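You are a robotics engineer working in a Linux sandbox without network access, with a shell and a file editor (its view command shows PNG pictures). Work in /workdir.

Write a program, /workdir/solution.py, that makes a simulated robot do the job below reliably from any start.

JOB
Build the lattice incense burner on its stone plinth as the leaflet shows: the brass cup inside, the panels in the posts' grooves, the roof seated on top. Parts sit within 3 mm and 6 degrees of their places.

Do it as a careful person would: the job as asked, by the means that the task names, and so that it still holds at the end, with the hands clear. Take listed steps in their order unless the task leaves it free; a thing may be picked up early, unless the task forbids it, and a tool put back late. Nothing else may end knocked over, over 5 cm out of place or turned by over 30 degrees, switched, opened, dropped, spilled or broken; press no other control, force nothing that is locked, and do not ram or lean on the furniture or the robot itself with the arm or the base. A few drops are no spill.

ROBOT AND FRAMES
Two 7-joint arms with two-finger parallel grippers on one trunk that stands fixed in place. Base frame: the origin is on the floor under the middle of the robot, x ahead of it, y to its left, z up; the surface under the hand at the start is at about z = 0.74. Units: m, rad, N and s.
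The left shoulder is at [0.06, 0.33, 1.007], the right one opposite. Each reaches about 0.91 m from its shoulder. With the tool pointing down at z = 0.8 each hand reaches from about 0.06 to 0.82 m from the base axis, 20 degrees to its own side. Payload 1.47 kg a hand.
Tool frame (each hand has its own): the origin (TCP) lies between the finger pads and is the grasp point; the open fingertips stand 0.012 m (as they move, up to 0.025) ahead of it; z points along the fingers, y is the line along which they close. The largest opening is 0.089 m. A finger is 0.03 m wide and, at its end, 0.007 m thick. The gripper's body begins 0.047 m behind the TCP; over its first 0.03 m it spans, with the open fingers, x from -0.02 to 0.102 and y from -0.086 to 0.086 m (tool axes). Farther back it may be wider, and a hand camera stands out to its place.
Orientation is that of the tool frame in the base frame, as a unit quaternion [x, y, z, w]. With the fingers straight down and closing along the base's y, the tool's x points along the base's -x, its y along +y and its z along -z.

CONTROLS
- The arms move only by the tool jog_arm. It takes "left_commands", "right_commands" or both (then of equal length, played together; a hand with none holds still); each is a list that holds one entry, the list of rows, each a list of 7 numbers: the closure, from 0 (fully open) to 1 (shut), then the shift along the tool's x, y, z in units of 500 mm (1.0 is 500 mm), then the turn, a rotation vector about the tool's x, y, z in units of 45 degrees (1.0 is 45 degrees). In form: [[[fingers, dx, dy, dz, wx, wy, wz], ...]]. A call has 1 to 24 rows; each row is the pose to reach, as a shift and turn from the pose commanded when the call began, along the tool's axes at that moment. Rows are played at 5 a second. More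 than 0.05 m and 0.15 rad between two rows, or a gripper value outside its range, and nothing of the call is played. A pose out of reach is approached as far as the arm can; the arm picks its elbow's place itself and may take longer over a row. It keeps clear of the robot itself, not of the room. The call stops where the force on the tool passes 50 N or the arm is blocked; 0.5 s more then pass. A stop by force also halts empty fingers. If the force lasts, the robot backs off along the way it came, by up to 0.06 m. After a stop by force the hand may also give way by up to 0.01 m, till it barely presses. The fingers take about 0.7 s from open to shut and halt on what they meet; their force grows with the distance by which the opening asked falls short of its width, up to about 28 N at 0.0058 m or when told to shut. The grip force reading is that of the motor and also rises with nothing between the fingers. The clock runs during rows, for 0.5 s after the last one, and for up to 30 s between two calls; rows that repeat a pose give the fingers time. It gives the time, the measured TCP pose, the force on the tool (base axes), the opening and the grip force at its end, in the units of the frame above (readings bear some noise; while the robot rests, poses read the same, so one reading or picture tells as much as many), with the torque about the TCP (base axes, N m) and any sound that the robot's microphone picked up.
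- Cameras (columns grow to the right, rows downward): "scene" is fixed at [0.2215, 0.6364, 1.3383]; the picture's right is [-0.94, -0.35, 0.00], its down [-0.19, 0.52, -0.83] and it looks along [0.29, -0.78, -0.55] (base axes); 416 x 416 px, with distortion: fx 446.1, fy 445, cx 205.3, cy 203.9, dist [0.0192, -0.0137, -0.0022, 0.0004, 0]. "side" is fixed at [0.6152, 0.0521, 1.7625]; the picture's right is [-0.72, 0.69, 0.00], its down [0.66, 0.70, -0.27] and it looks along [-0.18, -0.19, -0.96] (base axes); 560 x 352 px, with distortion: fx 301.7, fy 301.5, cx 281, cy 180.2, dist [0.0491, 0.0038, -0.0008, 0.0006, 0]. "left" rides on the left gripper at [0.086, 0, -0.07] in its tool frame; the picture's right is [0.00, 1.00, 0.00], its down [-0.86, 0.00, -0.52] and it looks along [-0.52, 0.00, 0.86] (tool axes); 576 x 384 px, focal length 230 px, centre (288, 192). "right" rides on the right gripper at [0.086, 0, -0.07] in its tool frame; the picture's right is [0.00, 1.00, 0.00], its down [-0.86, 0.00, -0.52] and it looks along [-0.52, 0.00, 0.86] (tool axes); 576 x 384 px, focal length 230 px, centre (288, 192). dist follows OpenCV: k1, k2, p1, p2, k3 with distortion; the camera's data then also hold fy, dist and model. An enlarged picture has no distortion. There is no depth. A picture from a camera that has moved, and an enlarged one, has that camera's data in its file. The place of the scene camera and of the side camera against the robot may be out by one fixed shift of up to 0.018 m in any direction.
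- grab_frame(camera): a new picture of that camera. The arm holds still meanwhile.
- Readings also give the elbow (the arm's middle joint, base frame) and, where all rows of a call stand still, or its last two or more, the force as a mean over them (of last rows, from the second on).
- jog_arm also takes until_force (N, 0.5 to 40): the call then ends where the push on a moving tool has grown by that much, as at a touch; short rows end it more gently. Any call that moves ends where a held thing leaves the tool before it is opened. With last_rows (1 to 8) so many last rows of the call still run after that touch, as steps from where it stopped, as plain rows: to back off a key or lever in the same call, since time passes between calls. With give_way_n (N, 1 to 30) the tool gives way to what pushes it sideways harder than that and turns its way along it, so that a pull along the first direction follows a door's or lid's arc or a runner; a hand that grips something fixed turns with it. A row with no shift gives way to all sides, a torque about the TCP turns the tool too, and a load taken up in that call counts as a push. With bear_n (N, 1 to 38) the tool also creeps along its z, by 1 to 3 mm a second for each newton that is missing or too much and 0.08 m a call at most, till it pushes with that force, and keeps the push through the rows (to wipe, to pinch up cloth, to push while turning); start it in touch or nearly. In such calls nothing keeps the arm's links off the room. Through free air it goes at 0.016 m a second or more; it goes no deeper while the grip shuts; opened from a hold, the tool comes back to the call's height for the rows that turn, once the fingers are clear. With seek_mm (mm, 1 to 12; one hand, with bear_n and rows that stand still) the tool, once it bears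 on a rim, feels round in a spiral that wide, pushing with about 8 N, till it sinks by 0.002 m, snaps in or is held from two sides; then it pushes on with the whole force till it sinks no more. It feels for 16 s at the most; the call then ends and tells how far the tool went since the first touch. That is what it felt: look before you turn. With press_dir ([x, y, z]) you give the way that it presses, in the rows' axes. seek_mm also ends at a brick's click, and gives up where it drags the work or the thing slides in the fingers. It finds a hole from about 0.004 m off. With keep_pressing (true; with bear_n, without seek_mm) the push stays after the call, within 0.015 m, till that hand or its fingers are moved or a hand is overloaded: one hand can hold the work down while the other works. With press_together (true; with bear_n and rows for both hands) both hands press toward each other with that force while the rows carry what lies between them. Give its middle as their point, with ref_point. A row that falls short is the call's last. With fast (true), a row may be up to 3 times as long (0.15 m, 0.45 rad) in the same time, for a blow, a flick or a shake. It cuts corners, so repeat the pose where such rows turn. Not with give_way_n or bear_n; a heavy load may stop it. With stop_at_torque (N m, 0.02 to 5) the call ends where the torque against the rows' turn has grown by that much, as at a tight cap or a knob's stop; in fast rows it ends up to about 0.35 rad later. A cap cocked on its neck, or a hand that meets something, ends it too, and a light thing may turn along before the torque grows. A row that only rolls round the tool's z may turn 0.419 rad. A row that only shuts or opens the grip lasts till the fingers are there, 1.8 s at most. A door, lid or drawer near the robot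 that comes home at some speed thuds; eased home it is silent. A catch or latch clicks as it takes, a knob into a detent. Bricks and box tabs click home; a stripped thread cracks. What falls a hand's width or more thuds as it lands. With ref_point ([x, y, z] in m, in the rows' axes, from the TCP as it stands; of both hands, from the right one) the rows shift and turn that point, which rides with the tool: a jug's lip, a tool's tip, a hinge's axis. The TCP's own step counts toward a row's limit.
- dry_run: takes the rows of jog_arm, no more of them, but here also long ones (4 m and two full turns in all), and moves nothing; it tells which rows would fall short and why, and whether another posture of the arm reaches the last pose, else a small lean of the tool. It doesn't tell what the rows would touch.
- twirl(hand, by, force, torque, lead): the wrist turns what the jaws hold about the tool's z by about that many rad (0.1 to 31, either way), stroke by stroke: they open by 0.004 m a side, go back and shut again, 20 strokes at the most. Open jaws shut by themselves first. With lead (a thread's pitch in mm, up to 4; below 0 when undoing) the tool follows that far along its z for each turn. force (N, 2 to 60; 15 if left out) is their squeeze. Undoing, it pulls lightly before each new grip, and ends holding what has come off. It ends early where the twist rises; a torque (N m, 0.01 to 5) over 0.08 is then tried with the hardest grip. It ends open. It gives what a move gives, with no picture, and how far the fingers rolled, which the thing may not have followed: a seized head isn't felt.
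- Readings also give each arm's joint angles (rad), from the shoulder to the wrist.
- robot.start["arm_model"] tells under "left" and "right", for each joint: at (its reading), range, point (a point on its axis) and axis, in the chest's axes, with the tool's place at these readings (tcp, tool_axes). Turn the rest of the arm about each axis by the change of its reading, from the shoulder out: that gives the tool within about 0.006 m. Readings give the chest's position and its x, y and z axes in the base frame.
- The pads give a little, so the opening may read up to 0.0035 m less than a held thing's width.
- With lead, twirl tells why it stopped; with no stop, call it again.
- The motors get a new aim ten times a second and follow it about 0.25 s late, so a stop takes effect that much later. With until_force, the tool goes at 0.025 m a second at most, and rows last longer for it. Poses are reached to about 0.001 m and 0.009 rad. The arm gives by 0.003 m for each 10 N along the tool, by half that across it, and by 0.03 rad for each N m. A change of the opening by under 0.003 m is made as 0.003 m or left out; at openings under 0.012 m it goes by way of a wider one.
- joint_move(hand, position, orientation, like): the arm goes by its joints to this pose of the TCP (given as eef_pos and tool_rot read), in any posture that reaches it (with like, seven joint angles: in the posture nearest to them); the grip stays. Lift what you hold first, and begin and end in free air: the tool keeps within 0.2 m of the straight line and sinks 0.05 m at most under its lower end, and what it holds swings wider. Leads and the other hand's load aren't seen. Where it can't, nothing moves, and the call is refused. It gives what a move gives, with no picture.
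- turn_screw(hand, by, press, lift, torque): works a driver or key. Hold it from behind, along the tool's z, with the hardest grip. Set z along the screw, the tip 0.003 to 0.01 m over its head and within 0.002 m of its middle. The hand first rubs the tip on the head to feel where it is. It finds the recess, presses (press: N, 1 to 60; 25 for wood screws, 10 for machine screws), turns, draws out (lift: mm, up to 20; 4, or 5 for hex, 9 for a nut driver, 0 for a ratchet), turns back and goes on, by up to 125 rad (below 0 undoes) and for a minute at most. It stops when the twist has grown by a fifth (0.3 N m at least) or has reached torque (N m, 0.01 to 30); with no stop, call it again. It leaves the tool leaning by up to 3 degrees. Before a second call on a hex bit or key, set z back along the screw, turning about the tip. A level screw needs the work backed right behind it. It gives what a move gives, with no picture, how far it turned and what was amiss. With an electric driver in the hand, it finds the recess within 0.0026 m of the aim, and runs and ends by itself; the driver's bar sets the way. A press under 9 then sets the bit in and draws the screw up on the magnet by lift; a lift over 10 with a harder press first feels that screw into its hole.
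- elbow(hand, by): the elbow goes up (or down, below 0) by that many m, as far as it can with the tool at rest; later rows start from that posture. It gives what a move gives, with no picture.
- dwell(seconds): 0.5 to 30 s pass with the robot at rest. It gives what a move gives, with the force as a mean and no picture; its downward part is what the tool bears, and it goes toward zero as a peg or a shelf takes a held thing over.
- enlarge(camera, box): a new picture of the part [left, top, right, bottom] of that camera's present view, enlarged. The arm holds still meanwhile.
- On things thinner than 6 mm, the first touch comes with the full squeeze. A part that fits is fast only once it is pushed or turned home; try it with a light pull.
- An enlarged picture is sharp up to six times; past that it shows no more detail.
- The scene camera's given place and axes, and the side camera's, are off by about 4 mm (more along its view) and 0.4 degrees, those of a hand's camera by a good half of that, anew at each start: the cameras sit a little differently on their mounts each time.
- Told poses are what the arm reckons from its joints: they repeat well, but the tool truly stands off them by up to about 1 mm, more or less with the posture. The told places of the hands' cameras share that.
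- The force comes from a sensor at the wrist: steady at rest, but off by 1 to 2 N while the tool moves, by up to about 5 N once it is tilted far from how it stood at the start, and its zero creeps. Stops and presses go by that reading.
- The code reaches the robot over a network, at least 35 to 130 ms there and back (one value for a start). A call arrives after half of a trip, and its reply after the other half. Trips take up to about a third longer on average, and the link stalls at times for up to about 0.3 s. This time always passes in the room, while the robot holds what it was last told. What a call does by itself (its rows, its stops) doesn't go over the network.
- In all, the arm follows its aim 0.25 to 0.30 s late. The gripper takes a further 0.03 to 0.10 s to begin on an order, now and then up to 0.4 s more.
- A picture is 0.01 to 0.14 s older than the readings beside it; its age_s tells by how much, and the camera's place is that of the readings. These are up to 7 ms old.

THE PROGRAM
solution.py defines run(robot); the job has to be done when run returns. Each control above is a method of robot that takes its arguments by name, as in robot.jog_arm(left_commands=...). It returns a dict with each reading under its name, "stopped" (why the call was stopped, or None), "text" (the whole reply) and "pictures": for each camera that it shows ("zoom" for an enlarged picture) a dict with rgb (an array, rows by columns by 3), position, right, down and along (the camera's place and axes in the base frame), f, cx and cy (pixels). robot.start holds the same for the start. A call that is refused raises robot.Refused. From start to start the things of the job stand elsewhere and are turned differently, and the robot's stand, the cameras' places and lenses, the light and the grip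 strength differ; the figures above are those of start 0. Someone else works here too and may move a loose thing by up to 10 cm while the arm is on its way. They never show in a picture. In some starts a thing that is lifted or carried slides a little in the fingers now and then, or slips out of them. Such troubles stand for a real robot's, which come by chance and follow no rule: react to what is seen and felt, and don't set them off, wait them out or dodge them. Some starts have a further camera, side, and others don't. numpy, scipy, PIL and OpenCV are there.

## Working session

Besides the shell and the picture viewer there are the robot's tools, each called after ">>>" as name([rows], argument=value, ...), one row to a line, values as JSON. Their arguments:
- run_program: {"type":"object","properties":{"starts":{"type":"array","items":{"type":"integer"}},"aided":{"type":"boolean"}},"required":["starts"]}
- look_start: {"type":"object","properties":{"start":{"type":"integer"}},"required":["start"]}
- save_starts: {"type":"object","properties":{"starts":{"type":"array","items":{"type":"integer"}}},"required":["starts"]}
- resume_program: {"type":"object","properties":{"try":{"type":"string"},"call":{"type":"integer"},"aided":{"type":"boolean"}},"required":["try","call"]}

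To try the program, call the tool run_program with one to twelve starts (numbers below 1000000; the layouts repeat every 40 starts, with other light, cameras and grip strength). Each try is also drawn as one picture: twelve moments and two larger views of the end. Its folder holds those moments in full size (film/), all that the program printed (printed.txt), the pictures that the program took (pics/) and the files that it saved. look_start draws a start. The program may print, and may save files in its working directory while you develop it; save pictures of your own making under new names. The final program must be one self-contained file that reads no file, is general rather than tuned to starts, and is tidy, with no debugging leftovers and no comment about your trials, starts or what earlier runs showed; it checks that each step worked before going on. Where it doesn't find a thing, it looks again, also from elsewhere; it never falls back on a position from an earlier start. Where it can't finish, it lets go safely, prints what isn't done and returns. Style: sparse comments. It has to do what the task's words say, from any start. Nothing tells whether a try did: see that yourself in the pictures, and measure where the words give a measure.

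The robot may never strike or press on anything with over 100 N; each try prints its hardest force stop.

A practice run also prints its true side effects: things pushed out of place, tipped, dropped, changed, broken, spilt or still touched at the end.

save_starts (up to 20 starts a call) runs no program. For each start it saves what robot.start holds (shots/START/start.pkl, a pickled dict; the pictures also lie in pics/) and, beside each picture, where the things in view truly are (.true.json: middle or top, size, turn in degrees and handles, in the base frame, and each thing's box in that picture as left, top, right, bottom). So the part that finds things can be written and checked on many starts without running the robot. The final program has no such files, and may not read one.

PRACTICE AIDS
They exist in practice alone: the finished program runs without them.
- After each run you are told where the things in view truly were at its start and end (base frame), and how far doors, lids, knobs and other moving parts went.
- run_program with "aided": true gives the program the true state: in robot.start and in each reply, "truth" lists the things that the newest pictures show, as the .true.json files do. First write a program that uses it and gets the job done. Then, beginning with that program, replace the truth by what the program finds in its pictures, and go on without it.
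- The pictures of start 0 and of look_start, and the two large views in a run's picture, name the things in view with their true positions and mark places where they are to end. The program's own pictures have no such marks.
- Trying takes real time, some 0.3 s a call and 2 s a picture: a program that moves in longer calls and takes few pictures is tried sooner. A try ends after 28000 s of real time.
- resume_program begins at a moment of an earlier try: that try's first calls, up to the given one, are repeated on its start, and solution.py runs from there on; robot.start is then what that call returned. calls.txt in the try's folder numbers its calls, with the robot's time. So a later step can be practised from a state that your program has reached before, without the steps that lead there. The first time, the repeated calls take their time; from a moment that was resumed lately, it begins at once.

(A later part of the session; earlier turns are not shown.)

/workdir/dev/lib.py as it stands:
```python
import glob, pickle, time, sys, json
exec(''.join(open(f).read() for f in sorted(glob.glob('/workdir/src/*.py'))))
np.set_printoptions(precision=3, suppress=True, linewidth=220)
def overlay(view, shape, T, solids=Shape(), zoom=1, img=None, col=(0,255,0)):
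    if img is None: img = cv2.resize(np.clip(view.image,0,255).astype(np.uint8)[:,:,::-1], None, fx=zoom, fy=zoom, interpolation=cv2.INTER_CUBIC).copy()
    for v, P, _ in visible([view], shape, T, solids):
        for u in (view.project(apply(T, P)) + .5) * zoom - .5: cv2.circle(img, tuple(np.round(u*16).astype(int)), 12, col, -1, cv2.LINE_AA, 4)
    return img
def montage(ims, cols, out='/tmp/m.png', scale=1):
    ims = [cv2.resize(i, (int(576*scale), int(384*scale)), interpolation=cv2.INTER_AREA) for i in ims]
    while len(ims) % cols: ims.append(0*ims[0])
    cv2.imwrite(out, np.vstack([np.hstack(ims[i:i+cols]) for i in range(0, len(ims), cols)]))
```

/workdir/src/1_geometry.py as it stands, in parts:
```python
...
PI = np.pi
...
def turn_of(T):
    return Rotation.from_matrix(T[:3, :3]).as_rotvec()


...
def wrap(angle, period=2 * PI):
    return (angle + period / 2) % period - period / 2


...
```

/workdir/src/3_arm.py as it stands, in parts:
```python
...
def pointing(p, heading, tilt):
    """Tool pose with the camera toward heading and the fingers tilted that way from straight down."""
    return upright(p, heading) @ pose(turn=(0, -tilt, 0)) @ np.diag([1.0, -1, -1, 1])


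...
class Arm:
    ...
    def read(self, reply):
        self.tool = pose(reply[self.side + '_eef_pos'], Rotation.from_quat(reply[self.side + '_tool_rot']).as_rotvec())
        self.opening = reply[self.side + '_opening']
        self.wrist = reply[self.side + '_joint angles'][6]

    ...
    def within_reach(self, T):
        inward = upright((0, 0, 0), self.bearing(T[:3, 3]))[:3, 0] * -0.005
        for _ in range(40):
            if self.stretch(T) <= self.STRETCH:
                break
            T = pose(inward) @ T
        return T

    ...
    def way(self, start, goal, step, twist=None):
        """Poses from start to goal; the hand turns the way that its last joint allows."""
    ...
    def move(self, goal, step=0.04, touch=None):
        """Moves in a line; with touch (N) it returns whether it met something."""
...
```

```bash
cd /workdir; cat dev/dbg.py dev/build.sh dev/sum.py dev/show.py; ls runs; tail -60 runs/016_start0/log.txt | cut -c1-220
```

```text
# ================= development only
import sys as _sys, time as _time, pickle as _pickle, traceback as _tb
np.set_printoptions(precision=2, suppress=True, linewidth=200)
_LOG = open('log.txt', 'w'); _N = dict(call=0, pic=0, fit=0, depth=0)
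def log(*a): print('%4d' % _N['call'], ' ' * _N['depth'] + ' '.join(str(x) for x in a), file=_LOG); _LOG.flush()
def _p(T): return '(%.1f %.1f %.1f|%.1f %.1f)' % (*(T[:3, 3] * 1e3), np.degrees(yaw_of(T)), np.degrees(lean_of(T)))
_names = {id(v): k for k, v in dict(POST=POST, PANEL=PANEL, CUP=CUP, ROOF=ROOF, PLINTH=PLINTH).items()}
_fit = fit
def fit(views, shape, T, sigmas, solids=Shape(), frame=None):
    R, q = _fit(views, shape, T, sigmas, solids, frame)
    who = _sys._getframe(1).f_code.co_name
    if who == '<genexpr>': who = _sys._getframe(2).f_code.co_name
    if who != 'best_of':
        F = T if frame is None else frame; d = inv(F) @ R @ inv(T) @ F
        log('fit', who, _names.get(id(shape), '?'), 'pic', [v.n for v in views], 'q %.2f' % q, _p(R), 'd', np.r_[d[:3, 3], turn_of(d)] * 1e3)
        for v in views:
            for _, P, _t in visible([v], shape, R, solids): v.marks.append(v.project(apply(R, P)))
    return R, q
_vinit = View.__init__; _views = []
def _init(self, picture, mount, opening):
    _vinit(self, picture, mount, opening); self.n = _N['pic']; _N['pic'] += 1; self.marks = []
    _views.append(dict(n=self.n, jpg=cv2.imencode('.jpg', picture['rgb'][:, :, ::-1], [1, 97])[1], pic={k: v for k, v in picture.items() if k != 'rgb'}, mount=mount, opening=opening, marks=self.marks, call=_N['call']))
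View.__init__ = _init
def _trace(cls, name, show=lambda *a: ''):
    f = getattr(cls, name)
    def g(self, *a, **k):
        log('>', name, show(self, *a)); _N['depth'] += 1
        try: return f(self, *a, **k)
        except Trouble as e: log('! TROUBLE', e); raise
        finally: _N['depth'] -= 1
    setattr(cls, name, g)
for _n in ('sight', 'survey', 'find_again', 'read_grooves', 'measure_plinth', 'inspect', 'release', 'recover', 'set_down', 'rescue', 'hand_over', 'find_fallen', 'stand_up'):
    if hasattr(Builder, _n): _trace(Builder, _n)
_trace(Builder, 'take', lambda s, arm, part, grip, *a: '%s %s %s tilt %.2f twist %.2f stretch %.3f' % (arm.side, part.kind.name, _p(part.T), PI - lean_of(part.T @ grip), arm.twist(part.T @ grip), arm.stretch(part.T @ grip)))
_trace(Builder, 'put', lambda s, arm, goal, *a: '%s twist %.2f stretch %.3f' % (_p(s.plinth.T @ goal), arm.twist(s.plinth.T @ goal @ inv(s.held)), arm.stretch(raised(s.plinth.T @ goal @ inv(s.held), s.part.kind.depth))))
_best = Builder.best_of
def _b(self, views, shape, *a, **k):
    T, q = _best(self, views, shape, *a, **k); log('best_of', _names.get(id(shape), '?'), 'q %.2f' % q, None if T is None else _p(T), [v.n for v in views]); return T, q
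Builder.best_of = _b
_play = Arm.play
def _pl(self, poses, **o):
    r = _play(self, poses, **o)
    e = inv(poses[-1]) @ self.tool
    if r or o or norm(e[:3, 3]) > .002 or norm(turn_of(e)) > .02:
        log('move', self.side, o, 'to', _p(poses[-1]), 'err', (self.tool[:3, 3] - poses[-1][:3, 3]) * 1e3, '%.0f mrad' % (norm(turn_of(e)) * 1e3), 'open %.1f' % (self.opening * 1e3), (r or '')[:110].replace('the force on the tool changed by as much as was asked', 'TOUCH').split('; the comm')[0])
    return r
Arm.play = _pl
class _Robot:
    def __init__(s, r): s.r, s.start, s.Refused = r, r.start, r.Refused
    def __getattr__(s, n):
        def f(**k):
            _N['call'] += 1; rep = getattr(s.r, n)(**k)
            for l in rep['text'].split('\n'):
                if l and not l.startswith(('left', 'right', 'chest', 'time', 'truth', 'stopped')) and n == 'jog_arm': log('TEXT', l[:200])
            if rep.get('truth') and _B and _B[0].held is not None and n == 'enlarge' and k['camera'] == _B[0].arm.side and _sys._getframe(2).f_code.co_name == 'sight':
                b = _B[0]; T = b.arm.tool @ b.held; mid = apply(T, (0, 0, b.part.shape.points[:, 2].max() / 2 if b.part.kind is not roof else .0295))
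                t = min(rep['truth'], key=lambda t: norm(t['centre'] - mid)); tag = (t['name'], tuple(t['centre']))
                if tag != _N.get('tag'): log('TRUTH', t['name'], 'minus believed', (t['centre'] - mid) * 1e3, 'yaw %.0f tilt %d' % (t['yaw'], t['tilt']), _p(T))
                _N['tag'] = tag
            return rep
        return f
_run = run; _binit = Builder.__init__; _B = []
def _bi(self, robot): _binit(self, robot); _B.append(self)
Builder.__init__ = _bi
def run(robot):
    t0 = _time.process_time()
    try: _run(_Robot(robot))
    except Exception: log(_tb.format_exc()); print('CRASH')
    for p in _B[0].parts: log('end', p.kind.name, _p(p.T), p.seat is not None and 'fault %.2f' % _B[0].fault(p, p.seat), 'tries', p.tries)
    log('cpu %.0f' % (_time.process_time() - t0))
    _pickle.dump(_views, open('views.pkl', 'wb'))
#!/bin/sh
cd /workdir
if [ "$1" = final ]; then cat src/*.py > solution.py; else cat src/*.py dev/dbg.py > solution.py; fi
python -c "import ast;ast.parse(open('solution.py').read())"
# one line per run: troubles, retries, minimal matches
import sys,glob,re
for d in sorted(sum((glob.glob(f'/workdir/runs/{a}*') for a in sys.argv[1:]),[])):
    L=open(d+'/log.txt').read().split('\n'); ev=[]; cur=''; n=0; last=''
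    for l in L:
        m=re.search(r'> take (\w)\w+ (\w+)',l)
        if m: cur=m[2]
        if '> put' in l: n=0
        if '> sight' in l:
            n+=1
            if n>3 and n%2==0: ev.append(f'retry-{cur}@{l[:4].strip()}')
        if 'TROUBLE' in l:
            t=l.split('TROUBLE ')[1]
            if t!=last: ev.append(f'[{cur}@{l[:4].strip()}: '+re.sub(r'the |stopped in row.*?\): |; the comm.*|; comm.*','',t)[:50]+']')
            last=t
        elif '>' in l: last=''
        if 'Traceback' in l: ev.append('CRASH')
    ends=[l for l in L if ' end ' in l]; f=[float(x) for l in ends for x in re.findall(r'fault ([\d.]+)',l)]
    print(d.split('/')[-1],'placed',len(f),'worst %.2f'%max(f,default=0),L[-2].split()[0],'calls',' '.join(L[-2].split()[1:]),' '.join(ev))
# show.py run cols scale n... : pictures of a run with the fitted edges (n<0 or 'n-' : no marks)
exec(open('/workdir/dev/lib.py').read())
V=pickle.load(open(glob.glob(f'/workdir/runs/{sys.argv[1]}*')[0]+'/views.pkl','rb')); ims=[]
for a in sys.argv[4:]:
    v=V[int(a.rstrip('-'))]; img=cv2.imdecode(v['jpg'],1)
    if not a.endswith('-'):
        for m in v['marks']:
            for u in m: cv2.circle(img,tuple(np.round(u*16).astype(int)),10,(0,255,0),-1,cv2.LINE_AA,4)
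    cv2.putText(img,a,(4,16),0,.6,(0,255,255),2); ims.append(img)
montage(ims,int(sys.argv[2]),scale=float(sys.argv[3]))
003_start0
004_start0
005_start0
006_start0
007_start0
008_start0
009_start0
009_start1
009_start13
009_start16
009_start21
009_start26
009_start3
009_start30
009_start33
009_start36
009_start5
009_start8
010_start0
011_start0
012_start0
013_start0
014_start0
015_start0
015_start26
015_start8
016_start0
016_start26
  20 > measure_plinth 
  25  fit measure_plinth PLINTH pic [11] q 0.95 (539.6 -39.4 739.9|-0.1 0.0) d [ 0.28 -0.17 -0.36  0.   -0.   -1.05]
  25 > read_grooves 
  27  fit locate POST pic [12] q 0.50 (614.9 71.5 746.2|93.5 0.0) d [ 0.56  0.45 -0.75 -0.07  0.14  1.99]
  27  fit locate POST pic [12] q 0.59 (614.9 71.4 746.2|-176.7 0.0) d [ 0.46 -0.53 -0.8   0.11  0.08 -1.42]
  27  fit locate POST pic [12] q 0.41 (614.9 71.4 746.2|-86.7 0.0) d [-0.52 -0.43 -0.78  0.12 -0.1  -2.23]
  27  fit locate POST pic [12] q 0.31 (614.9 71.5 746.2|3.5 0.0) d [-0.41  0.56 -0.77 -0.13 -0.1   0.94]
  29  fit locate POST pic [13] q 0.32 (611.0 136.4 746.5|93.8 0.0) d [ 0.64  0.41 -0.43 -0.02  0.14  7.13]
  29  fit locate POST pic [13] q 0.44 (611.0 136.4 746.5|-176.6 0.0) d [ 0.46 -0.61 -0.47  0.12  0.06 -0.03]
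  29  fit locate POST pic [13] q 0.58 (611.0 136.4 746.4|-86.3 0.0) d [-0.66 -0.48 -0.58  0.01 -0.17  4.49]
  29  fit locate POST pic [13] q 0.46 (611.0 136.5 746.5|4.0 0.0) d [-0.42  0.69 -0.47 -0.18  0.03 10.32]
  31  fit locate POST pic [14] q 0.61 (606.9 201.4 746.3|93.7 0.0) d [ 0.75  0.62 -0.63 -0.17  0.13  4.53]
  31  fit locate POST pic [14] q 0.43 (607.0 201.4 746.3|-176.5 0.0) d [ 0.59 -0.74 -0.67  0.13  0.12  1.43]
  31  fit locate POST pic [14] q 0.57 (606.9 201.4 746.2|-86.3 0.0) d [-0.78 -0.62 -0.73  0.05 -0.19  4.39]
  31  fit locate POST pic [14] q 0.75 (606.9 201.4 746.2|3.8 0.0) d [-0.63  0.77 -0.77 -0.17 -0.09  6.6 ]
  33  fit locate POST pic [15] q 0.54 (602.8 266.2 746.4|93.5 0.0) d [ 0.69  0.87 -0.53 -0.15  0.12  1.68]
  33  fit locate POST pic [15] q 0.68 (602.8 266.2 746.4|-176.5 0.0) d [ 0.88 -0.67 -0.59  0.12  0.16  0.47]
  33  fit locate POST pic [15] q 0.81 (602.8 266.2 746.3|-86.5 0.0) d [-0.67 -0.89 -0.64  0.08 -0.14  0.99]
  33  fit locate POST pic [15] q 0.68 (602.8 266.2 746.4|3.5 0.0) d [-0.88  0.69 -0.6  -0.14 -0.06  2.04]
  33 > take right cup (461.8 -433.0 738.9|-0.0 0.0) tilt 0.10 twist -0.80 stretch 0.322
  37  fit locate CUP pic [16] q 0.90 (465.2 -431.5 740.8|0.0 0.1) d [ 0.41 -0.03  1.96  1.59  0.59 -0.  ]
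  39  move right {'until_force': 6} to (465.3 -431.5 774.7|-60.0 174.4) err [-0.67 -1.26  0.04] 2 mrad open 61.9 
  40  fit locate CUP pic [17] q 0.92 (465.0 -431.5 740.8|0.0 0.1) d [-0.23 -0.06 -0.04  0.55  0.28 -0.  ]
  43 > put (539.6 -39.4 761.9|89.9 0.0) twist -0.02 stretch 0.462
  46  move right {'until_force': 8} to (540.0 -39.1 823.9|29.9 174.2) err [ 0.51 -0.17  0.8 ] 6 mrad open 7.7 stopped in row 3 (right hand): the held thing left the tool
  47  ! TROUBLE the right hand met something
  47 > recover 
  53  fit locate CUP pic [18] q 0.04 (472.3 -418.1 740.7|0.0 0.1) d [-0.17 -0.05 -0.16 -0.04 -0.02 -0.  ]
  53  > find_again 
  57   best_of CUP q 0.30 (475.1 -354.1 740.3|0.0 0.0) [19, 20]
  61   best_of CUP q 0.72 (465.9 -825.1 737.9|-0.0 0.0) [19, 20, 21, 22]
  61 > take right cup (465.9 -825.1 737.9|-0.0 0.0) tilt 0.10 twist -0.16 stretch 0.540
  64  fit locate CUP pic [23] q 0.63 (468.8 -830.9 737.8|0.0 0.0) d [-0.03  0.18 -0.19  0.29  0.62  0.  ]
  66  move right {'until_force': 6} to (468.9 -830.9 771.6|-60.0 174.3) err [-0.26  0.32  5.82] 2 mrad open 62.4 stopped in row 4 (right hand): TOUCH
  67  ! TROUBLE the fingers did not get round the cup
  67 > recover 
  70  fit locate CUP pic [24] q 0.80 (467.8 -828.5 737.7|0.0 0.1) d [ 0.42 -0.6  -0.01  0.62  0.45  0.  ]
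  70 > take right cup (467.8 -828.5 737.7|0.0 0.1) tilt 0.10 twist -0.16 stretch 0.544
  73  fit locate CUP pic [25] q 0.62 (469.2 -831.4 738.2|0.0 0.1) d [-0.1   0.14  0.47  0.63  0.84 -0.  ]
  75  move right {'until_force': 6} to (469.2 -831.4 772.0|-60.0 174.4) err [-0.13  0.22  5.46] 5 mrad open 62.4 stopped in row 4 (right hand): TOUCH
  76  ! TROUBLE the fingers did not get round the cup
  76 > recover 
  79  fit locate CUP pic [26] q 0.81 (468.0 -829.2 737.8|0.0 0.2) d [ 0.29  0.72 -0.43  0.36  0.42  0.  ]
  79 > take right cup (468.0 -829.2 737.8|0.0 0.2) tilt 0.10 twist -0.16 stretch 0.546
  82  fit locate CUP pic [27] q 0.62 (469.4 -831.6 737.9|0.0 0.2) d [-0.06  0.58  0.16  0.54  0.72  0.  ]
  84  move right {'until_force': 6} to (469.5 -831.7 771.8|-60.0 174.5) err [-0.19 -0.45  5.53] 4 mrad open 61.9 stopped in row 4 (right hand): TOUCH
  85  ! TROUBLE the fingers did not get round the cup
  85 > recover 
  88  fit locate CUP pic [28] q 0.80 (468.2 -829.6 738.0|0.0 0.2) d [0.27 0.5  0.   0.29 0.34 0.  ]
  90 end cup (468.2 -829.6 738.0|0.0 0.2) False tries 5
  90 end roof (473.0 126.7 739.5|68.4 0.0) False tries 0
  90 end post (614.9 71.4 746.2|-176.7 0.0) False tries 0
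  90 end post (611.0 136.4 746.4|-86.3 0.0) False tries 0
  90 end post (606.9 201.4 746.2|3.8 0.0) False tries 0
  90 end post (602.8 266.2 746.3|-86.5 0.0) False tries 0
  90 end panel (455.8 -329.1 747.2|145.1 0.0) False tries 0
  90 end panel (481.0 -293.0 747.2|145.1 0.0) False tries 0
  90 end panel (506.2 -257.0 747.2|145.1 0.0) False tries 0
  90 end panel (531.4 -220.9 747.2|145.1 0.0) False tries 0
  90 cpu 11
```

```bash
cd /workdir; tail -40 runs/016_start26/log.txt | cut -c1-220; tail -8 runs/016_start26/calls.txt | cut -c1-600; ls runs/016_start26
```

```text
  97  move left {'until_force': 7} to (730.5 51.9 841.6|0.1 166.1) err [ 0.51 -0.01  3.54] 3 mrad open 20.1 
  97  > sight 
  98   TRUTH grooved post minus believed [-0.72  0.25 -0.06] yaw -180 tilt 0 (732.8 51.6 750.1|179.9 0.2)
  99   fit fit_burner ? pic [42, 43] q 0.89 (690.2 9.8 739.8|-0.0 0.0) d [ 0.07 -0.    0.06  0.    0.   -0.92]
 101   fit fit_burner ? pic [44] q 0.94 (690.1 10.2 741.3|0.0 0.0) d [-0.15  0.31  0.    0.   -0.    1.13]
 101   fit measure_held POST pic [42, 45] q 0.77 (733.2 51.8 749.3|180.0 0.6) d [-0.26 -0.08 -0.41  1.44 -7.43 -0.78]
 101   fit measure_held POST pic [42, 45] q 0.78 (733.3 51.9 749.3|179.9 0.6) d [-0.01 -0.02 -0.    1.43 -0.92 -0.75]
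 101 > release 
 102  move left {} to (730.5 51.9 841.6|0.1 166.1) err [ 0.51 -0.01  3.64] 3 mrad open 42.5 
 103 > inspect 
 106  fit inspect PLINTH pic [46] q 0.93 (689.8 9.9 739.8|0.1 0.0) d [-0.46  0.1   0.02  0.   -0.    2.35]
 107  fit fit_burner ? pic [47] q 0.87 (690.0 9.9 741.6|-0.0 0.0) d [ 0.23  1.44 -1.21  0.    0.   -1.92]
 107  fit inspect CUP pic [46, 47] q 0.87 (690.5 10.3 761.7|0.1 0.8) d [-0.31  0.37 -0.08 13.1  -0.95  0.  ]
 107  fit inspect POST pic [46, 47] q 0.77 (731.8 51.0 749.4|179.7 0.4) d [-0.11  0.01 -0.39  5.38 -3.3  -7.58]
 107 > take left post (750.2 272.5 745.0|0.3 0.0) tilt 0.31 twist -1.48 stretch 0.618
 110  fit locate POST pic [48] q 0.83 (749.7 272.3 744.4|-0.2 0.0) d [-0.46 -0.21 -0.62  0.41  0.25 -8.87]
 110  fit locate POST pic [48] q 0.71 (749.7 272.3 744.2|89.8 0.0) d [-0.19  0.46 -0.76  0.03 -0.27 -8.83]
 110  fit locate POST pic [48] q 0.34 (749.7 272.3 744.3|180.0 0.0) d [ 0.48  0.21 -0.63 -0.35 -0.23 -6.09]
 110  fit locate POST pic [48] q 0.43 (749.7 272.2 744.5|-90.1 0.0) d [ 0.23 -0.47 -0.52 -0.26  0.45 -8.26]
 112  move left {'until_force': 6} to (749.7 272.2 842.2|-90.2 162.3) err [-0.33  0.07 -0.17] 7 mrad open 41.8 
 113  fit locate POST pic [49] q 0.84 (749.6 272.6 744.7|-0.1 0.1) d [-0.1   0.3   0.38  0.28  0.63  1.99]
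 113  fit locate POST pic [49] q 0.72 (749.6 272.6 744.6|90.0 0.0) d [ 0.36  0.09  0.27  0.34 -0.26  2.83]
 113  fit locate POST pic [49] q 0.31 (749.6 272.6 744.6|179.9 0.0) d [ 0.08 -0.39  0.21 -0.04 -0.21  1.57]
 113  fit locate POST pic [49] q 0.41 (749.6 272.6 744.7|-90.1 0.0) d [-0.32 -0.08  0.31 -0.43  0.04  0.7 ]
 116 > put (731.9 -32.0 749.8|90.1 0.0) twist 0.50 stretch 0.629
 118  move left {} to (718.5 -24.9 969.9|0.1 162.3) err [ 2.34 34.26  0.1 ] 178 mrad open 20.1 
 118  ! TROUBLE the left arm fell short
 118 > recover 
 119  ! TROUBLE the left arm fell short
 119 end cup (690.5 10.3 761.7|0.1 0.8) fault 0.24 tries 1
 119 end roof (579.9 239.2 736.9|36.2 0.0) False tries 0
 119 end post (731.8 51.0 749.4|179.7 0.4) fault 0.29 tries 1
 119 end post (749.9 207.4 744.8|-90.1 0.0) False tries 0
 119 end post (749.6 272.6 744.7|-0.1 0.1) False tries 1
 119 end post (750.1 337.3 744.9|-90.2 0.0) False tries 0
 119 end panel (612.0 -288.0 748.0|178.1 0.0) False tries 0
 119 end panel (613.5 -244.0 748.0|178.1 0.0) False tries 0
 119 end panel (615.0 -200.1 748.0|178.1 0.0) False tries 0
 119 end panel (616.5 -156.1 748.0|178.1 0.0) False tries 0
 119 cpu 13
112 141.1 s jog_arm
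113 141.2 s enlarge
114 142.3 s jog_arm
115 143.8 s jog_arm
116 145.2 s jog_arm
117 146.8 s jog_arm
118 149.8 s jog_arm
119 151.2 s jog_arm
calls.txt
film
film.png
log.txt
pics
printed.txt
solution.py
views.pkl
```

View /workdir/runs/016_start26/film.png

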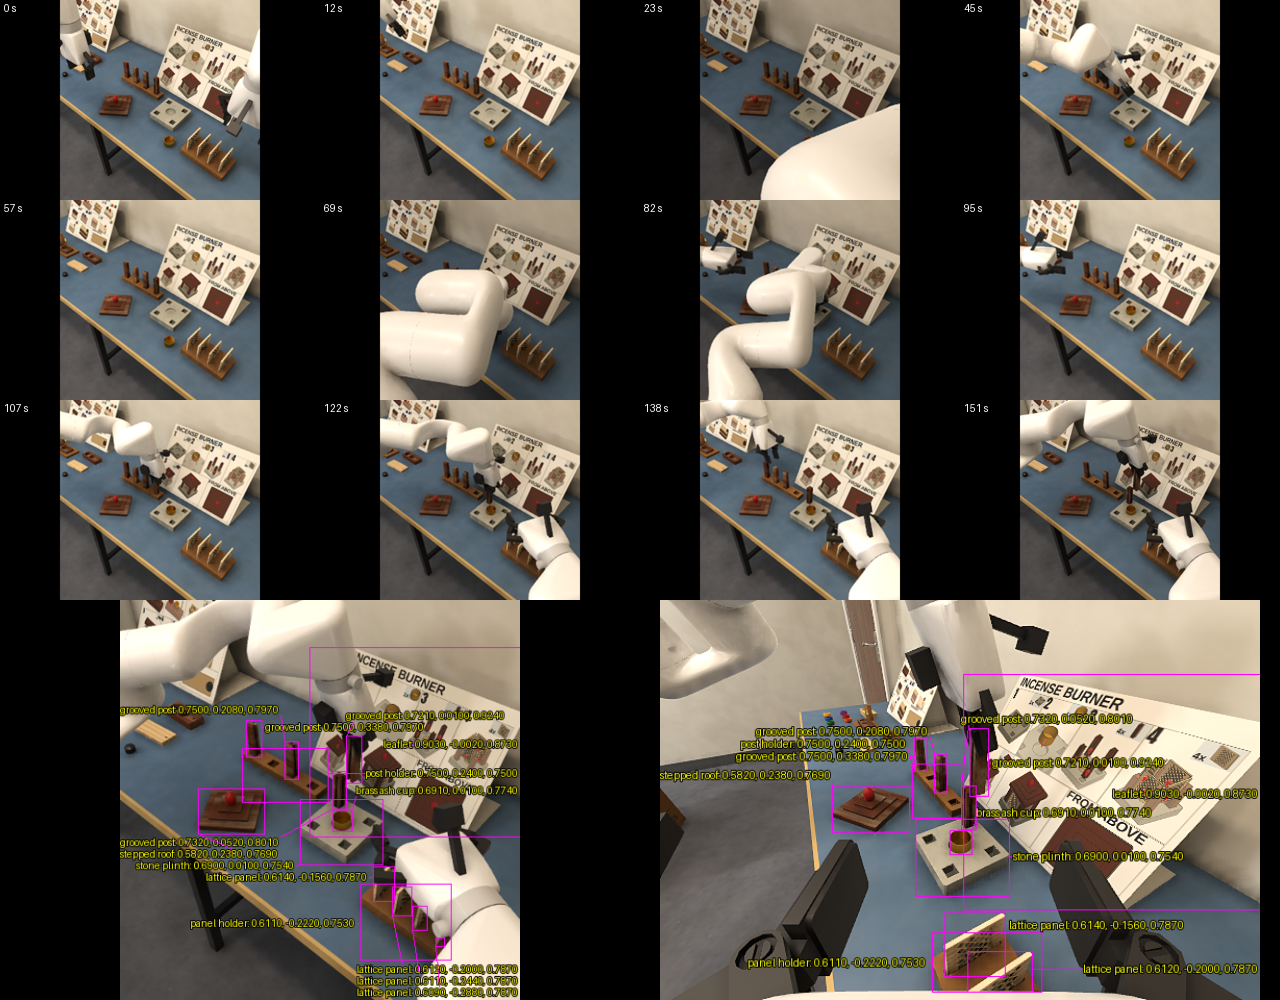

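```bash
cd /workdir; python dev/sum.py 015 016; tail -30 runs/015_start0/log.txt | cut -c1-200; grep -n "TROUBLE\|left the tool" runs/015_start26/log.txt runs/014*/log.txt runs/013*/log.txt | cut -c1-250; cat tools_list.py | head -30
```

```text
015_start0 placed 8 worst 0.67 327 calls cpu 25 [panel@326: panel did not go in] [panel@327: panel did not go in]
015_start26 placed 5 worst 0.74 216 calls cpu 19 [panel@215: left arm fell short] [panel@216: left arm fell short]
015_start8 placed 10 worst 0.70 314 calls cpu 24 
016_start0 placed 0 worst 0.00 90 calls cpu 11 [cup@47: right hand met something] [cup@67: fingers did not get round cup] [cup@76: fingers did not get round cup] [cup@85: fingers did not get round cup]
016_start26 placed 2 worst 0.29 119 calls cpu 13 [post@118: left arm fell short] [post@119: left arm fell short]
 309  move right {'until_force': 3} to (536.5 1.4 927.5|-0.0 177.8) err [ 0.38 -0.11  6.78] 9 mrad open 4.8 stopped in row 5 (right hand): TOUCH
 310  fit measure_held PANEL pic [101] q 0.66 (541.2 1.0 854.7|179.4 0.5) d [ 0.18 -0.1   0.23  0.05 -6.7   0.22]
 310  fit measure_held PANEL pic [101] q 0.64 (514.0 1.3 843.3|179.6 11.3) d [ 1.21 -0.03  0.94  2.68 -2.15  3.45]
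 314  fit measure_held PANEL pic [102, 103] q 0.58 (538.9 2.2 857.1|179.9 0.5) d [-0.36 -0.15 -0.25 -0.39 -1.54  0.43]
 314  fit measure_held PANEL pic [102, 103] q 0.54 (512.7 2.7 846.4|-179.8 11.9) d [-0.29  0.1  -0.46  4.77 -7.62  4.24]
 314  fit measure_burner ? pic [102, 103] q 0.74 (539.7 -39.2 740.3|-0.0 0.0) d [-0.2  -0.06 -0.16 -0.    0.   -0.21]
 316  move right {'until_force': 3} to (536.8 3.3 927.6|-0.0 177.7) err [-0.05  0.05  6.15] 9 mrad open 4.8 stopped in row 5 (right hand): TOUCH
 317  fit measure_held PANEL pic [104] q 0.64 (539.3 3.4 853.8|179.9 0.6) d [-0.17 -0.16 -0.14 -1.13 -0.23  0.12]
 317  fit measure_held PANEL pic [104] q 0.79 (544.9 3.2 856.7|180.0 11.2) d [ 1.23 -0.2   0.42 -0.55 25.14  1.21]
 321  fit measure_held PANEL pic [105, 106] q 0.63 (539.5 2.3 857.2|-179.9 0.3) d [ 0.19  0.1  -0.05  2.49  3.18  0.88]
 321  fit measure_held PANEL pic [105, 106] q 0.79 (518.8 2.4 852.2|-179.9 17.8) d [0.47 0.01 0.41 1.77 7.74 0.16]
 321  fit measure_burner ? pic [105, 106] q 0.71 (539.6 -39.2 740.2|-0.0 0.0) d [-0.12 -0.   -0.02 -0.    0.   -0.67]
 323  move right {'until_force': 3} to (541.1 2.5 934.4|-0.2 171.6) err [-0.11 -0.48  0.33] 4 mrad open 4.8 
 324  move right {'until_force': 6} to (541.1 2.5 859.4|-0.2 171.6) err [ 0.29  0.02 74.93] 8 mrad open 4.8 stopped in row 4 (right hand): TOUCH
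 325  fit measure_held PANEL pic [107] q 0.81 (540.7 2.0 847.6|179.5 0.2) d [ 0.35 -0.11  0.11 -1.74  4.22 -1.25]
 325  fit measure_held PANEL pic [107] q 0.62 (528.4 2.4 841.3|179.7 5.2) d [  1.81   0.2    2.69   1.39 -12.43   2.83]
 326  ! TROUBLE the panel did not go in
 326 > recover 
 327  ! TROUBLE the panel did not go in
 327 end cup (540.1 -38.6 762.6|-0.0 0.1) fault 0.27 tries 1
 327 end roof (473.1 126.0 739.9|68.9 0.0) False tries 0
 327 end post (581.5 -80.3 750.2|90.5 0.2) fault 0.27 tries 1
 327 end post (497.6 2.7 750.2|-89.6 0.2) fault 0.10 tries 1
 327 end post (497.6 -81.2 750.2|-0.5 0.2) fault 0.08 tries 1
 327 end post (581.8 2.6 750.2|179.6 0.2) fault 0.12 tries 1
 327 end panel (581.7 -41.2 768.3|89.8 0.0) fault 0.67 tries 1
 327 end panel (496.5 -40.2 768.2|-90.0 0.2) fault 0.44 tries 1
 327 end panel (509.0 -257.6 745.8|144.2 0.1) False tries 1
 327 end panel (540.6 -81.1 768.3|0.7 0.2) fault 0.38 tries 1
 327 cpu 25
runs/015_start26/log.txt:204: 215  ! TROUBLE the left arm fell short
runs/015_start26/log.txt:206: 216  ! TROUBLE the left arm fell short
runs/014_start0/log.txt:32:  43  move right {} to (465.2 -431.8 789.8|-60.0 174.4) err [0.71 0.08 0.73] 1 mrad open 15.1 stopped in row 3 (right hand): the held thing left the tool
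runs/014_start0/log.txt:33:  43  ! TROUBLE the right arm stopped in row 3 (right hand): the held thing left the tool; the commanded pose is now the measured one
runs/013_start0/log.txt:104: 118  ! TROUBLE the left arm stopped in row 4 (left hand): the force on the tool passed its limit at 62 N (the readings are from after the stop); the commanded pose is now the measured one
import json,pickle,sys,glob
def things(s):
    out=[]
    for f in glob.glob(f'shots/{s}/pics/*.true.json'):
        for t in json.load(open(f))['things']:
            if not any(o['name']==t['name'] and o['centre']==t['centre'] for o in out): out.append(t)
    return out
if __name__=='__main__':
  for s in range(40):
    d=pickle.load(open(f'shots/{s}/start.pkl','rb'))
    T=things(s)
    def g(n):
        r=[t for t in T if t['name']==n]
        return '%6.3f %6.3f %4d'%(*r[0]['centre'][:2],r[0]['yaw']) if r else '       ---        '
    print('%2d'%s,'|'.join(g(n) for n in ['stone plinth','brass ash cup','stepped roof','panel holder','post holder','leaflet']),len(d['pictures']), 'L%.2f %.2f R%.2f %.2f'%(*d['left_eef_pos'][:2],*d['right_eef_pos'][:2]))
```

```bash
cd /workdir; sed -n 195,206p runs/015_start26/log.txt | cut -c1-200; cat dev/lib.py; ls dev; python - <<'E'
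import pickle,numpy as np
d=pickle.load(open('shots/26/start.pkl','rb'))
import json
m=d['arm_model']
for s in ('left','right'):
    print(s, m[s].keys())
    for j in m[s]['joints'] if 'joints' in m[s] else []: print(j)
print(m['left'])
print(d['chest position'],d['chest axes'])
E
```

```text
 210  fit measure_held PANEL pic [69, 70] q 0.29 (731.9 9.1 856.4|90.3 0.0) d [ 0.11 -0.01 -0.07  0.14 -0.9  -0.77]
 210  fit measure_held PANEL pic [69, 70] q 0.67 (732.4 -7.0 872.1|90.3 5.7) d [ 0.14  0.33 -0.15 -0.34 -6.27 -0.47]
 210  fit measure_burner ? pic [69, 70] q 0.84 (689.8 9.9 739.6|0.1 0.0) d [ 0.21  0.06 -0.05  0.   -0.    0.27]
 211  move left {} to (731.0 41.2 925.2|-89.1 166.3) err [-1.7  -2.59  7.44] 18 mrad open 4.7 
 212  move left {'until_force': 3} to (731.0 41.2 917.2|-89.1 166.3) err [-1.9  -2.89 15.74] 19 mrad open 4.7 stopped in row 4 (left hand): TOUCH
 213  fit measure_held PANEL pic [71] q 0.00 (730.6 5.2 862.5|90.0 0.9) d [-0.47  0.12  0.04 -0.13  4.53 -0.39]
 213  fit measure_held PANEL pic [71] q 0.64 (730.7 -7.4 874.5|89.9 5.5) d [  0.86   0.06   1.4   -0.06 -15.37  -0.72]
 214  move left {} to (729.1 38.3 918.8|-89.7 165.4) err [ 0.5 -0.7 13.3] 17 mrad open 4.7 
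 215  move left {} to (730.6 49.3 918.8|-89.1 170.9) err [-1.91 -9.08 12.  ] 59 mrad open 4.7 
 215  ! TROUBLE the left arm fell short
 215 > recover 
 216  ! TROUBLE the left arm fell short
import glob, pickle, time, sys, json
exec(''.join(open(f).read() for f in sorted(glob.glob('/workdir/src/*.py'))))
np.set_printoptions(precision=3, suppress=True, linewidth=220)
def overlay(view, shape, T, solids=Shape(), zoom=1, img=None, col=(0,255,0)):
    if img is None: img = cv2.resize(np.clip(view.image,0,255).astype(np.uint8)[:,:,::-1], None, fx=zoom, fy=zoom, interpolation=cv2.INTER_CUBIC).copy()
    for v, P, _ in visible([view], shape, T, solids):
        for u in (view.project(apply(T, P)) + .5) * zoom - .5: cv2.circle(img, tuple(np.round(u*16).astype(int)), 12, col, -1, cv2.LINE_AA, 4)
    return img
def montage(ims, cols, out='/tmp/m.png', scale=1):
    ims = [cv2.resize(i, (int(576*scale), int(384*scale)), interpolation=cv2.INTER_AREA) for i in ims]
    while len(ims) % cols: ims.append(0*ims[0])
    cv2.imwrite(out, np.vstack([np.hstack(ims[i:i+cols]) for i in range(0, len(ims), cols)]))
a4.py
base.py
build.sh
c1.py
c2.py
c3.py
c4.py
c5.py
c6.py
c7.py
c8.py
c9.py
cal.pkl
dbg.py
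e1.py
e2.py
e3.py
e4.py
e5.py
e6.py
e7.py
eh.py
fing.pkl
fing2.pkl
layouts.py
lib.py
mont.py
show.py
sum.py
t1.py
t2.py
t3.py
t4.py
t5.py
vis0.py
left dict_keys(['at', 'range', 'point', 'axis', 'slides', 'tcp', 'tool_axes'])
right dict_keys(['at', 'range', 'point', 'axis', 'slides', 'tcp', 'tool_axes'])
{'at': [1.29835, -0.38991, -0.85975, 2.1108, -0.30281, 1.30516, -2.58187], 'range': [[-3.05433, 3.05433], [-2.02458, 2.05949], [-3.05433, 3.05433], [-0.05236, 3.15905], [-3.05433, 3.05433], [-1.65806, 3.10669], [-3.05433, 3.05433]], 'point': [[0.06, 0.33, 0.0], [0.06, 0.33, 0.0], [0.03, 0.4372, 0.271], [0.0769, 0.4174, 0.284], [0.3857, 0.2514, 0.2654], [0.3857, 0.2514, 0.2654], [0.4501, 0.2111, 0.1684]], 'axis': [[0.0, 0.0, -1.0], [0.9631, 0.2692, 0.0], [0.1023, -0.366, -0.925], [0.4399, 0.8506, -0.288], [-0.8179, 0.5119, 0.2627], [0.5305, 0.8477, -0.0002], [0.0003, 0.0, 1.0]], 'slides': [False, False, False, False, False, False, False], 'tcp': [0.4501, 0.2111, 0.0186], 'tool_axes': [[-1.0, -0.0005, 0.0003], [-0.0005, 1.0, 0.0], [-0.0003, 0.0, -1.0]]}
[-0.0002, -0.0, 1.007] [[1.0, 0.0004, 0.0], [-0.0004, 1.0, 0.0], [0.0, 0.0, 1.0]]
```

```bash
cd /workdir; cat src/1_geometry.py src/2_vision.py src/3_arm.py > solution.py; cat >> solution.py <<'E'

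def run(robot):
    np.set_printoptions(precision=3, suppress=True, linewidth=200)
    s=robot.start
    print(np.array(s['left_joint angles']), s['left_eef_pos'], s['right_eef_pos'], s['left_elbow'], s['right_elbow'])
    a=Arm(robot,'left'); b=Arm(robot,'right'); a.closure=1.0
    goal=pointing((.7185,-.0249,.9699),np.radians(0.1),0.31)
    def rows(poses): return [[a.closure, *(T[:3, 3] / 0.5).tolist(), *(turn_of(T) / (PI / 4)).tolist()] for T in inv(a.aim)@np.array(poses)]
    print(robot.dry_run(left_commands=[rows(a.way(a.aim,goal,.03,a.wrist))])['text'][:700])
    try: b.move(b.rest)
    except Trouble as e: print(e)
    print(robot.dry_run(left_commands=[rows(a.way(a.aim,goal,.03,a.wrist))])['text'][:700])
E
```

```text
(no output)
```

>>> resume_program(try="016_start26", call=118)

```text
start 26: the program ran to its end; ended at 154 s after 3 calls; force stops 0; side effects: ib post1 is still touched; picture: runs/017_start26/film.png
truly, at the start (base frame, m): brass ash cup middle [0.572, -0.076, 0.752], turned 33.0 degrees; grooved post middle [0.75, 0.338, 0.797], turned -90.0 degrees; grooved post middle [0.75, 0.273, 0.797], turned 0.0 degrees; grooved post middle [0.75, 0.208, 0.797], turned -90.0 degrees; grooved post middle [0.75, 0.143, 0.797], turned -180.0 degrees; lattice panel middle [0.614, -0.156, 0.787], turned -2.0 degrees; lattice panel middle [0.612, -0.2, 0.787], turned -2.0 degrees; lattice panel middle [0.611, -0.244, 0.787], turned -2.0 degrees; lattice panel middle [0.609, -0.288, 0.787], turned -2.0 degrees; stepped roof middle [0.582, 0.238, 0.769], turned 126.0 degrees; panel holder middle [0.611, -0.222, 0.753], turned -92.0 degrees; post holder middle [0.75, 0.24, 0.75], turned -90.0 degrees; stone plinth middle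 [0.69, 0.01, 0.754], turned -90.0 degrees
truly, at the end (base frame, m): brass ash cup middle [0.691, 0.01, 0.774], turned 3.0 degrees; grooved post middle [0.75, 0.338, 0.797], turned -90.0 degrees; grooved post middle [0.721, 0.01, 0.924], turned 80.0 degrees; grooved post middle [0.75, 0.208, 0.797], turned -90.0 degrees; grooved post middle [0.732, 0.052, 0.801], turned -180.0 degrees; lattice panel middle [0.614, -0.156, 0.787], turned -2.0 degrees; lattice panel middle [0.612, -0.2, 0.787], turned -2.0 degrees; lattice panel middle [0.611, -0.244, 0.787], turned -2.0 degrees; lattice panel middle [0.609, -0.288, 0.787], turned -2.0 degrees; stepped roof middle [0.582, 0.238, 0.769], turned 126.0 degrees; stone plinth middle [0.69, 0.01, 0.754], turned -90.0 degrees; leaflet middle [0.903, -0.002, 0.873], turned -93.0 degrees; post holder middle [0.75, 0.24, 0.75], turned -90.0 degrees; panel holder middle [0.611, -0.222, 0.753], turned -92.0 degrees; carousel disc middle [0.677, -0.79, 0.765], turned -70.0 degrees
[ 3.061 -1.218 -1.607  0.969 -1.463  1.506  0.721] [0.7211, 0.0097, 0.9702] [0.5661, -0.2033, 0.9983] [0.339, 0.3001, 1.107] [0.123, -0.621, 1.019]
left hand would fall short: row 1, 2 (row 1: joint 1 at its end (1 is at the shoulder); short by 0.017 m and 0.087 rad; another posture of the arm reaches the last pose)
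left hand would fall short: row 1, 2 (row 1: joint 1 at its end (1 is at the shoulder); short by 0.017 m and 0.087 rad; another posture of the arm reaches the last pose)
```

```bash
cd /workdir; python - <<'E'
import pickle,numpy as np
np.set_printoptions(precision=2,suppress=True,linewidth=200)
for s in range(40):
    d=pickle.load(open(f'shots/{s}/start.pkl','rb'))
    print(s,np.array(d['left_joint angles']),np.array(d['right_joint angles']),np.array(d['left_eef_pos']),np.array(d['right_eef_pos']))
E
cat src/1_geometry.py src/2_vision.py src/3_arm.py > solution.py; cat >> solution.py <<'E'

def run(robot):
    np.set_printoptions(precision=2, suppress=True, linewidth=200)
    F=open('log.txt','w')
    def show(tag,a):
        r=robot.dwell(seconds=0.5); print(tag,a.side,np.array(r[a.side+'_joint angles']),np.array(r[a.side+'_elbow']),np.array(r[a.side+'_eef_pos']),r['time'],file=F,flush=True); return r
    for side in ('left','right'):
        a=Arm(robot,side)
        show('start',a)
        a.move(a.rest)
        r=show('rest',a)
        q=np.array(r[side+'_joint angles'])
        if q[1]<0:
            q[:3]=wrap(q[0]+PI),-q[1],wrap(q[2]+PI)
            try:
                r=robot.joint_move(hand=side,position=a.rest[:3,3].tolist(),orientation=Rotation.from_matrix(a.rest[:3,:3]).as_quat().tolist(),like=q.tolist())
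                print(r['stopped'],[l for l in r['text'].split('\n') if not l.startswith(('left','right','chest'))],file=F); a.read(r); a.aim=a.tool
            except robot.Refused as e: print('refused',e,file=F)
            show('flipped',a)
        for p,h,t in (((.6,.06,1.06),0,.42),((.45,.1,.95),0,.1),((.45,.3,.95),1.5,.1),((.42,.42,.95),-1.5,.1),((.7,-.03,.95),0,.3),((.5,-.03,.95),0,.1),((.45,.2,.98),-.8,1.5),((.48,.62,1.08),0,.3)):
            try: a.move(a.within_reach(pointing((p[0],p[1]*a.sign,p[2]),h*a.sign,t)))
            except Trouble as e: print(e,file=F)
            show('%s %s %s'%(p,h,t),a)
E
```

```text
0 [ 0.21  0.09  0.34  1.58 -0.03  1.48 -2.59] [ 1.55 -0.83 -0.98  2.12 -0.67  1.57 -2.39] [0.49 0.08 1.09] [ 0.44 -0.28  1.04]
1 [-0.99 -0.27  0.12  1.98  0.03  1.43  2.26] [ 1.06 -0.41 -0.39  2.09 -0.15  1.44 -2.42] [0.32 0.63 1.08] [ 0.37 -0.13  1.08]
2 [ 0.48 -0.03  0.08  1.97  0.    1.2  -2.58] [ 1.09 -0.53 -0.85  2.09 -0.39  1.43 -2.77] [0.46 0.08 1.  ] [ 0.45 -0.32  1.05]
3 [-0.42  0.13 -0.23  1.72  0.03  1.29  2.48] [ 1.38 -0.58 -0.78  2.06 -0.4   1.52 -2.43] [0.47 0.64 1.02] [ 0.41 -0.21  1.08]
4 [ 0.7  -0.21 -0.23  2.01 -0.05  1.34 -2.65] [ 1.28 -0.79 -0.71  2.17 -0.48  1.61 -2.43] [0.44 0.15 1.05] [ 0.38 -0.27  1.08]
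5 [ 0.09  0.18 -0.77  1.75  0.13  1.27  2.43] [ 1.6  -0.78 -0.96  2.02 -0.62  1.62 -2.37] [0.48 0.63 1.01] [ 0.44 -0.26  1.07]
6 [-0.48  0.13 -0.24  1.73  0.03  1.28  2.41] [ 1.42 -0.48 -0.85  2.12 -0.36  1.36 -2.43] [0.45 0.66 1.02] [ 0.43 -0.18  1.04]
7 [-0.47  0.14 -0.25  1.57  0.04  1.45  2.41] [-1.46  0.56  1.77  1.96 -0.57  1.34 -2.65] [0.45 0.66 1.08] [ 0.52 -0.31  1.  ]
8 [ 1.1  -0.7  -0.61  2.15 -0.38  1.6  -2.54] [-0.54  0.14 -0.06  1.81  0.01  1.19  2.54] [0.38 0.27 1.09] [ 0.49 -0.62  0.99]
9 [ 0.48 -0.07  0.05  1.98  0.01  1.23 -2.62] [ 1.42 -0.68 -0.99  2.23 -0.57  1.36 -2.46] [0.45 0.1  1.02] [ 0.44 -0.26  1.  ]
10 [-0.85 -0.27  0.2   1.98  0.05  1.42  2.47] [ 1.29 -0.77 -0.71  2.16 -0.47  1.61 -2.43] [0.39 0.56 1.08] [ 0.38 -0.26  1.08]
11 [-0.45  0.13 -0.24  1.69  0.03  1.33  2.45] [ 1.3  -0.72 -0.74  2.18 -0.46  1.54 -2.43] [0.47 0.65 1.04] [ 0.39 -0.25  1.06]
12 [ 1.27 -0.67 -0.99  2.27 -0.57  1.33 -2.58] [ 0.97 -0.2  -0.46  1.98 -0.09  1.34 -2.6 ] [0.44 0.31 0.99] [ 0.44 -0.14  1.05]
13 [-0.2  -0.36 -0.67  2.04 -0.22  1.39  2.35] [-1.22 -0.34  0.6   2.03  0.19  1.4   2.46] [0.28 0.67 1.06] [ 0.41 -0.52  1.07]
14 [-0.89 -0.26  0.01  2.04  0.    1.37  2.26] [-0.83 -0.27  0.18  2.07  0.05  1.34  2.48] [0.32 0.64 1.06] [ 0.39 -0.56  1.05]
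15 [-0.38 -0.28 -0.44  2.21 -0.13  1.19  2.39] [-0.82 -0.27  0.16  1.98  0.04  1.43  2.47] [0.32 0.63 1.  ] [ 0.38 -0.57  1.08]
16 [ 1.34 -0.85 -0.83  2.05 -0.6   1.72 -2.52] [ 0.14  0.15  0.4   1.61 -0.06  1.39 -2.6 ] [0.41 0.33 1.09] [ 0.52 -0.08  1.06]
17 [ 0.64 -0.18  0.05  1.97  0.01  1.35 -2.46] [ 1.78 -0.66 -1.51  1.84 -0.67  1.4  -2.72] [0.39 0.06 1.06] [ 0.55 -0.36  0.99]
18 [-0.55 -0.28 -0.28  2.   -0.07  1.41  2.33] [ 0.45 -0.07  0.09  1.89  0.01  1.32 -2.6 ] [0.31 0.64 1.08] [ 0.45 -0.09  1.05]
19 [-0.75 -0.25 -0.05  2.23 -0.01  1.16  2.35] [ 1.51 -0.35 -0.9   1.98 -0.28  1.39 -2.45] [0.34 0.62 0.99] [ 0.44 -0.15  1.06]
20 [-0.48  0.13 -0.27  1.69  0.04  1.32  2.39] [ 1.38 -0.62 -0.77  2.04 -0.42  1.58 -2.42] [0.45 0.67 1.03] [ 0.41 -0.22  1.09]
21 [-0.51  0.13 -0.19  1.67  0.03  1.35  2.43] [ 1.59 -0.59 -1.14  2.06 -0.54  1.39 -2.51] [0.46 0.66 1.04] [ 0.48 -0.25  1.02]
22 [-0.38 -0.27 -0.44  2.23 -0.12  1.16  2.39] [ 0.17  0.19 -0.9   1.66  0.15  1.36  2.39] [0.32 0.63 0.99] [ 0.47 -0.64  1.05]
23 [ 0.75 -0.28 -0.1   2.01 -0.03  1.41 -2.48] [ 1.53 -0.68 -1.11  2.18 -0.61  1.35 -2.46] [0.38 0.1  1.08] [ 0.46 -0.27  0.99]
24 [ 0.29  0.06  0.26  1.64 -0.02  1.44 -2.59] [ 1.35 -0.66 -0.75  2.1  -0.43  1.55 -2.43] [0.49 0.08 1.08] [ 0.4  -0.23  1.08]
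25 [-0.91 -0.27  0.15  2.05  0.04  1.36  2.37] [ 1.42 -0.49 -0.88  2.19 -0.38  1.3  -2.43] [0.36 0.6  1.06] [ 0.42 -0.18  1.01]
26 [ 1.3  -0.39 -0.86  2.11 -0.3   1.31 -2.58] [ 2.   -0.73 -1.54  1.7  -0.73  1.49 -2.61] [0.45 0.21 1.03] [ 0.58 -0.32  1.01]
27 [-0.99 -0.26  0.12  1.95  0.04  1.45  2.26] [ 0.73 -0.12 -0.23  2.1  -0.03  1.16 -2.63] [0.33 0.63 1.09] [ 0.45 -0.12  0.99]
28 [ 0.64 -0.44 -0.28  2.2  -0.12  1.37 -2.74] [-0.85 -0.27  0.19  1.98  0.05  1.42  2.48] [0.4  0.23 1.05] [ 0.39 -0.56  1.08]
29 [-0.98 -0.27  0.13  2.04  0.04  1.37  2.27] [-1.08  0.58  1.57  1.87 -0.6   1.32 -2.49] [0.33 0.63 1.06] [ 0.54 -0.22  0.98]
30 [-0.6  -0.28 -0.28  2.   -0.08  1.41  2.28] [ 0.76 -0.23 -0.09  1.97 -0.02  1.4  -2.46] [0.3  0.65 1.08] [ 0.38 -0.08  1.08]
31 [ 2.   -0.91 -1.43  1.67 -0.89  1.61 -2.54] [ 1.28 -0.23 -0.76  2.15 -0.17  1.17 -2.54] [0.58 0.33 1.01] [ 0.44 -0.14  0.99]
32 [-0.93 -0.26  0.14  1.95  0.04  1.45  2.34] [-0.34  0.14 -0.43  1.7   0.06  1.32  2.37] [0.35 0.61 1.09] [ 0.44 -0.68  1.03]
33 [-0.63  0.14 -0.06  1.8   0.01  1.2   2.45] [ 1.41 -0.52 -0.86  2.18 -0.4   1.33 -2.42] [0.46 0.66 0.99] [ 0.42 -0.19  1.02]
34 [-0.98 -0.27  0.13  2.    0.04  1.41  2.28] [ 1.05 -0.36 -0.37  2.02 -0.13  1.47 -2.42] [0.33 0.62 1.08] [ 0.37 -0.12  1.09]
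35 [-0.5   0.13 -0.25  1.67  0.03  1.35  2.39] [ 1.36 -0.61 -0.78  2.11 -0.42  1.5  -2.43] [0.45 0.67 1.04] [ 0.41 -0.22  1.07]
36 [-0.99 -0.27  0.13  2.06  0.04  1.35  2.27] [ 1.48 -0.45 -0.88  2.07 -0.35  1.38 -2.42] [0.33 0.63 1.06] [ 0.43 -0.17  1.05]
37 [ 0.09  0.18 -0.77  1.77  0.13  1.25  2.42] [ 1.68 -0.72 -0.98  1.97 -0.58  1.62 -2.33] [0.48 0.63 1.01] [ 0.44 -0.22  1.08]
38 [ 0.69 -0.26 -0.24  2.02 -0.06  1.37 -2.67] [ 1.3  -0.72 -0.74  2.2  -0.47  1.52 -2.42] [0.43 0.17 1.06] [ 0.39 -0.25  1.06]
39 [ 1.34 -0.42 -1.12  2.11 -0.4   1.25 -2.75] [ 0.64 -0.12 -0.12  1.97 -0.01  1.28 -2.62] [0.49 0.3  1.  ] [ 0.45 -0.11  1.03]
```

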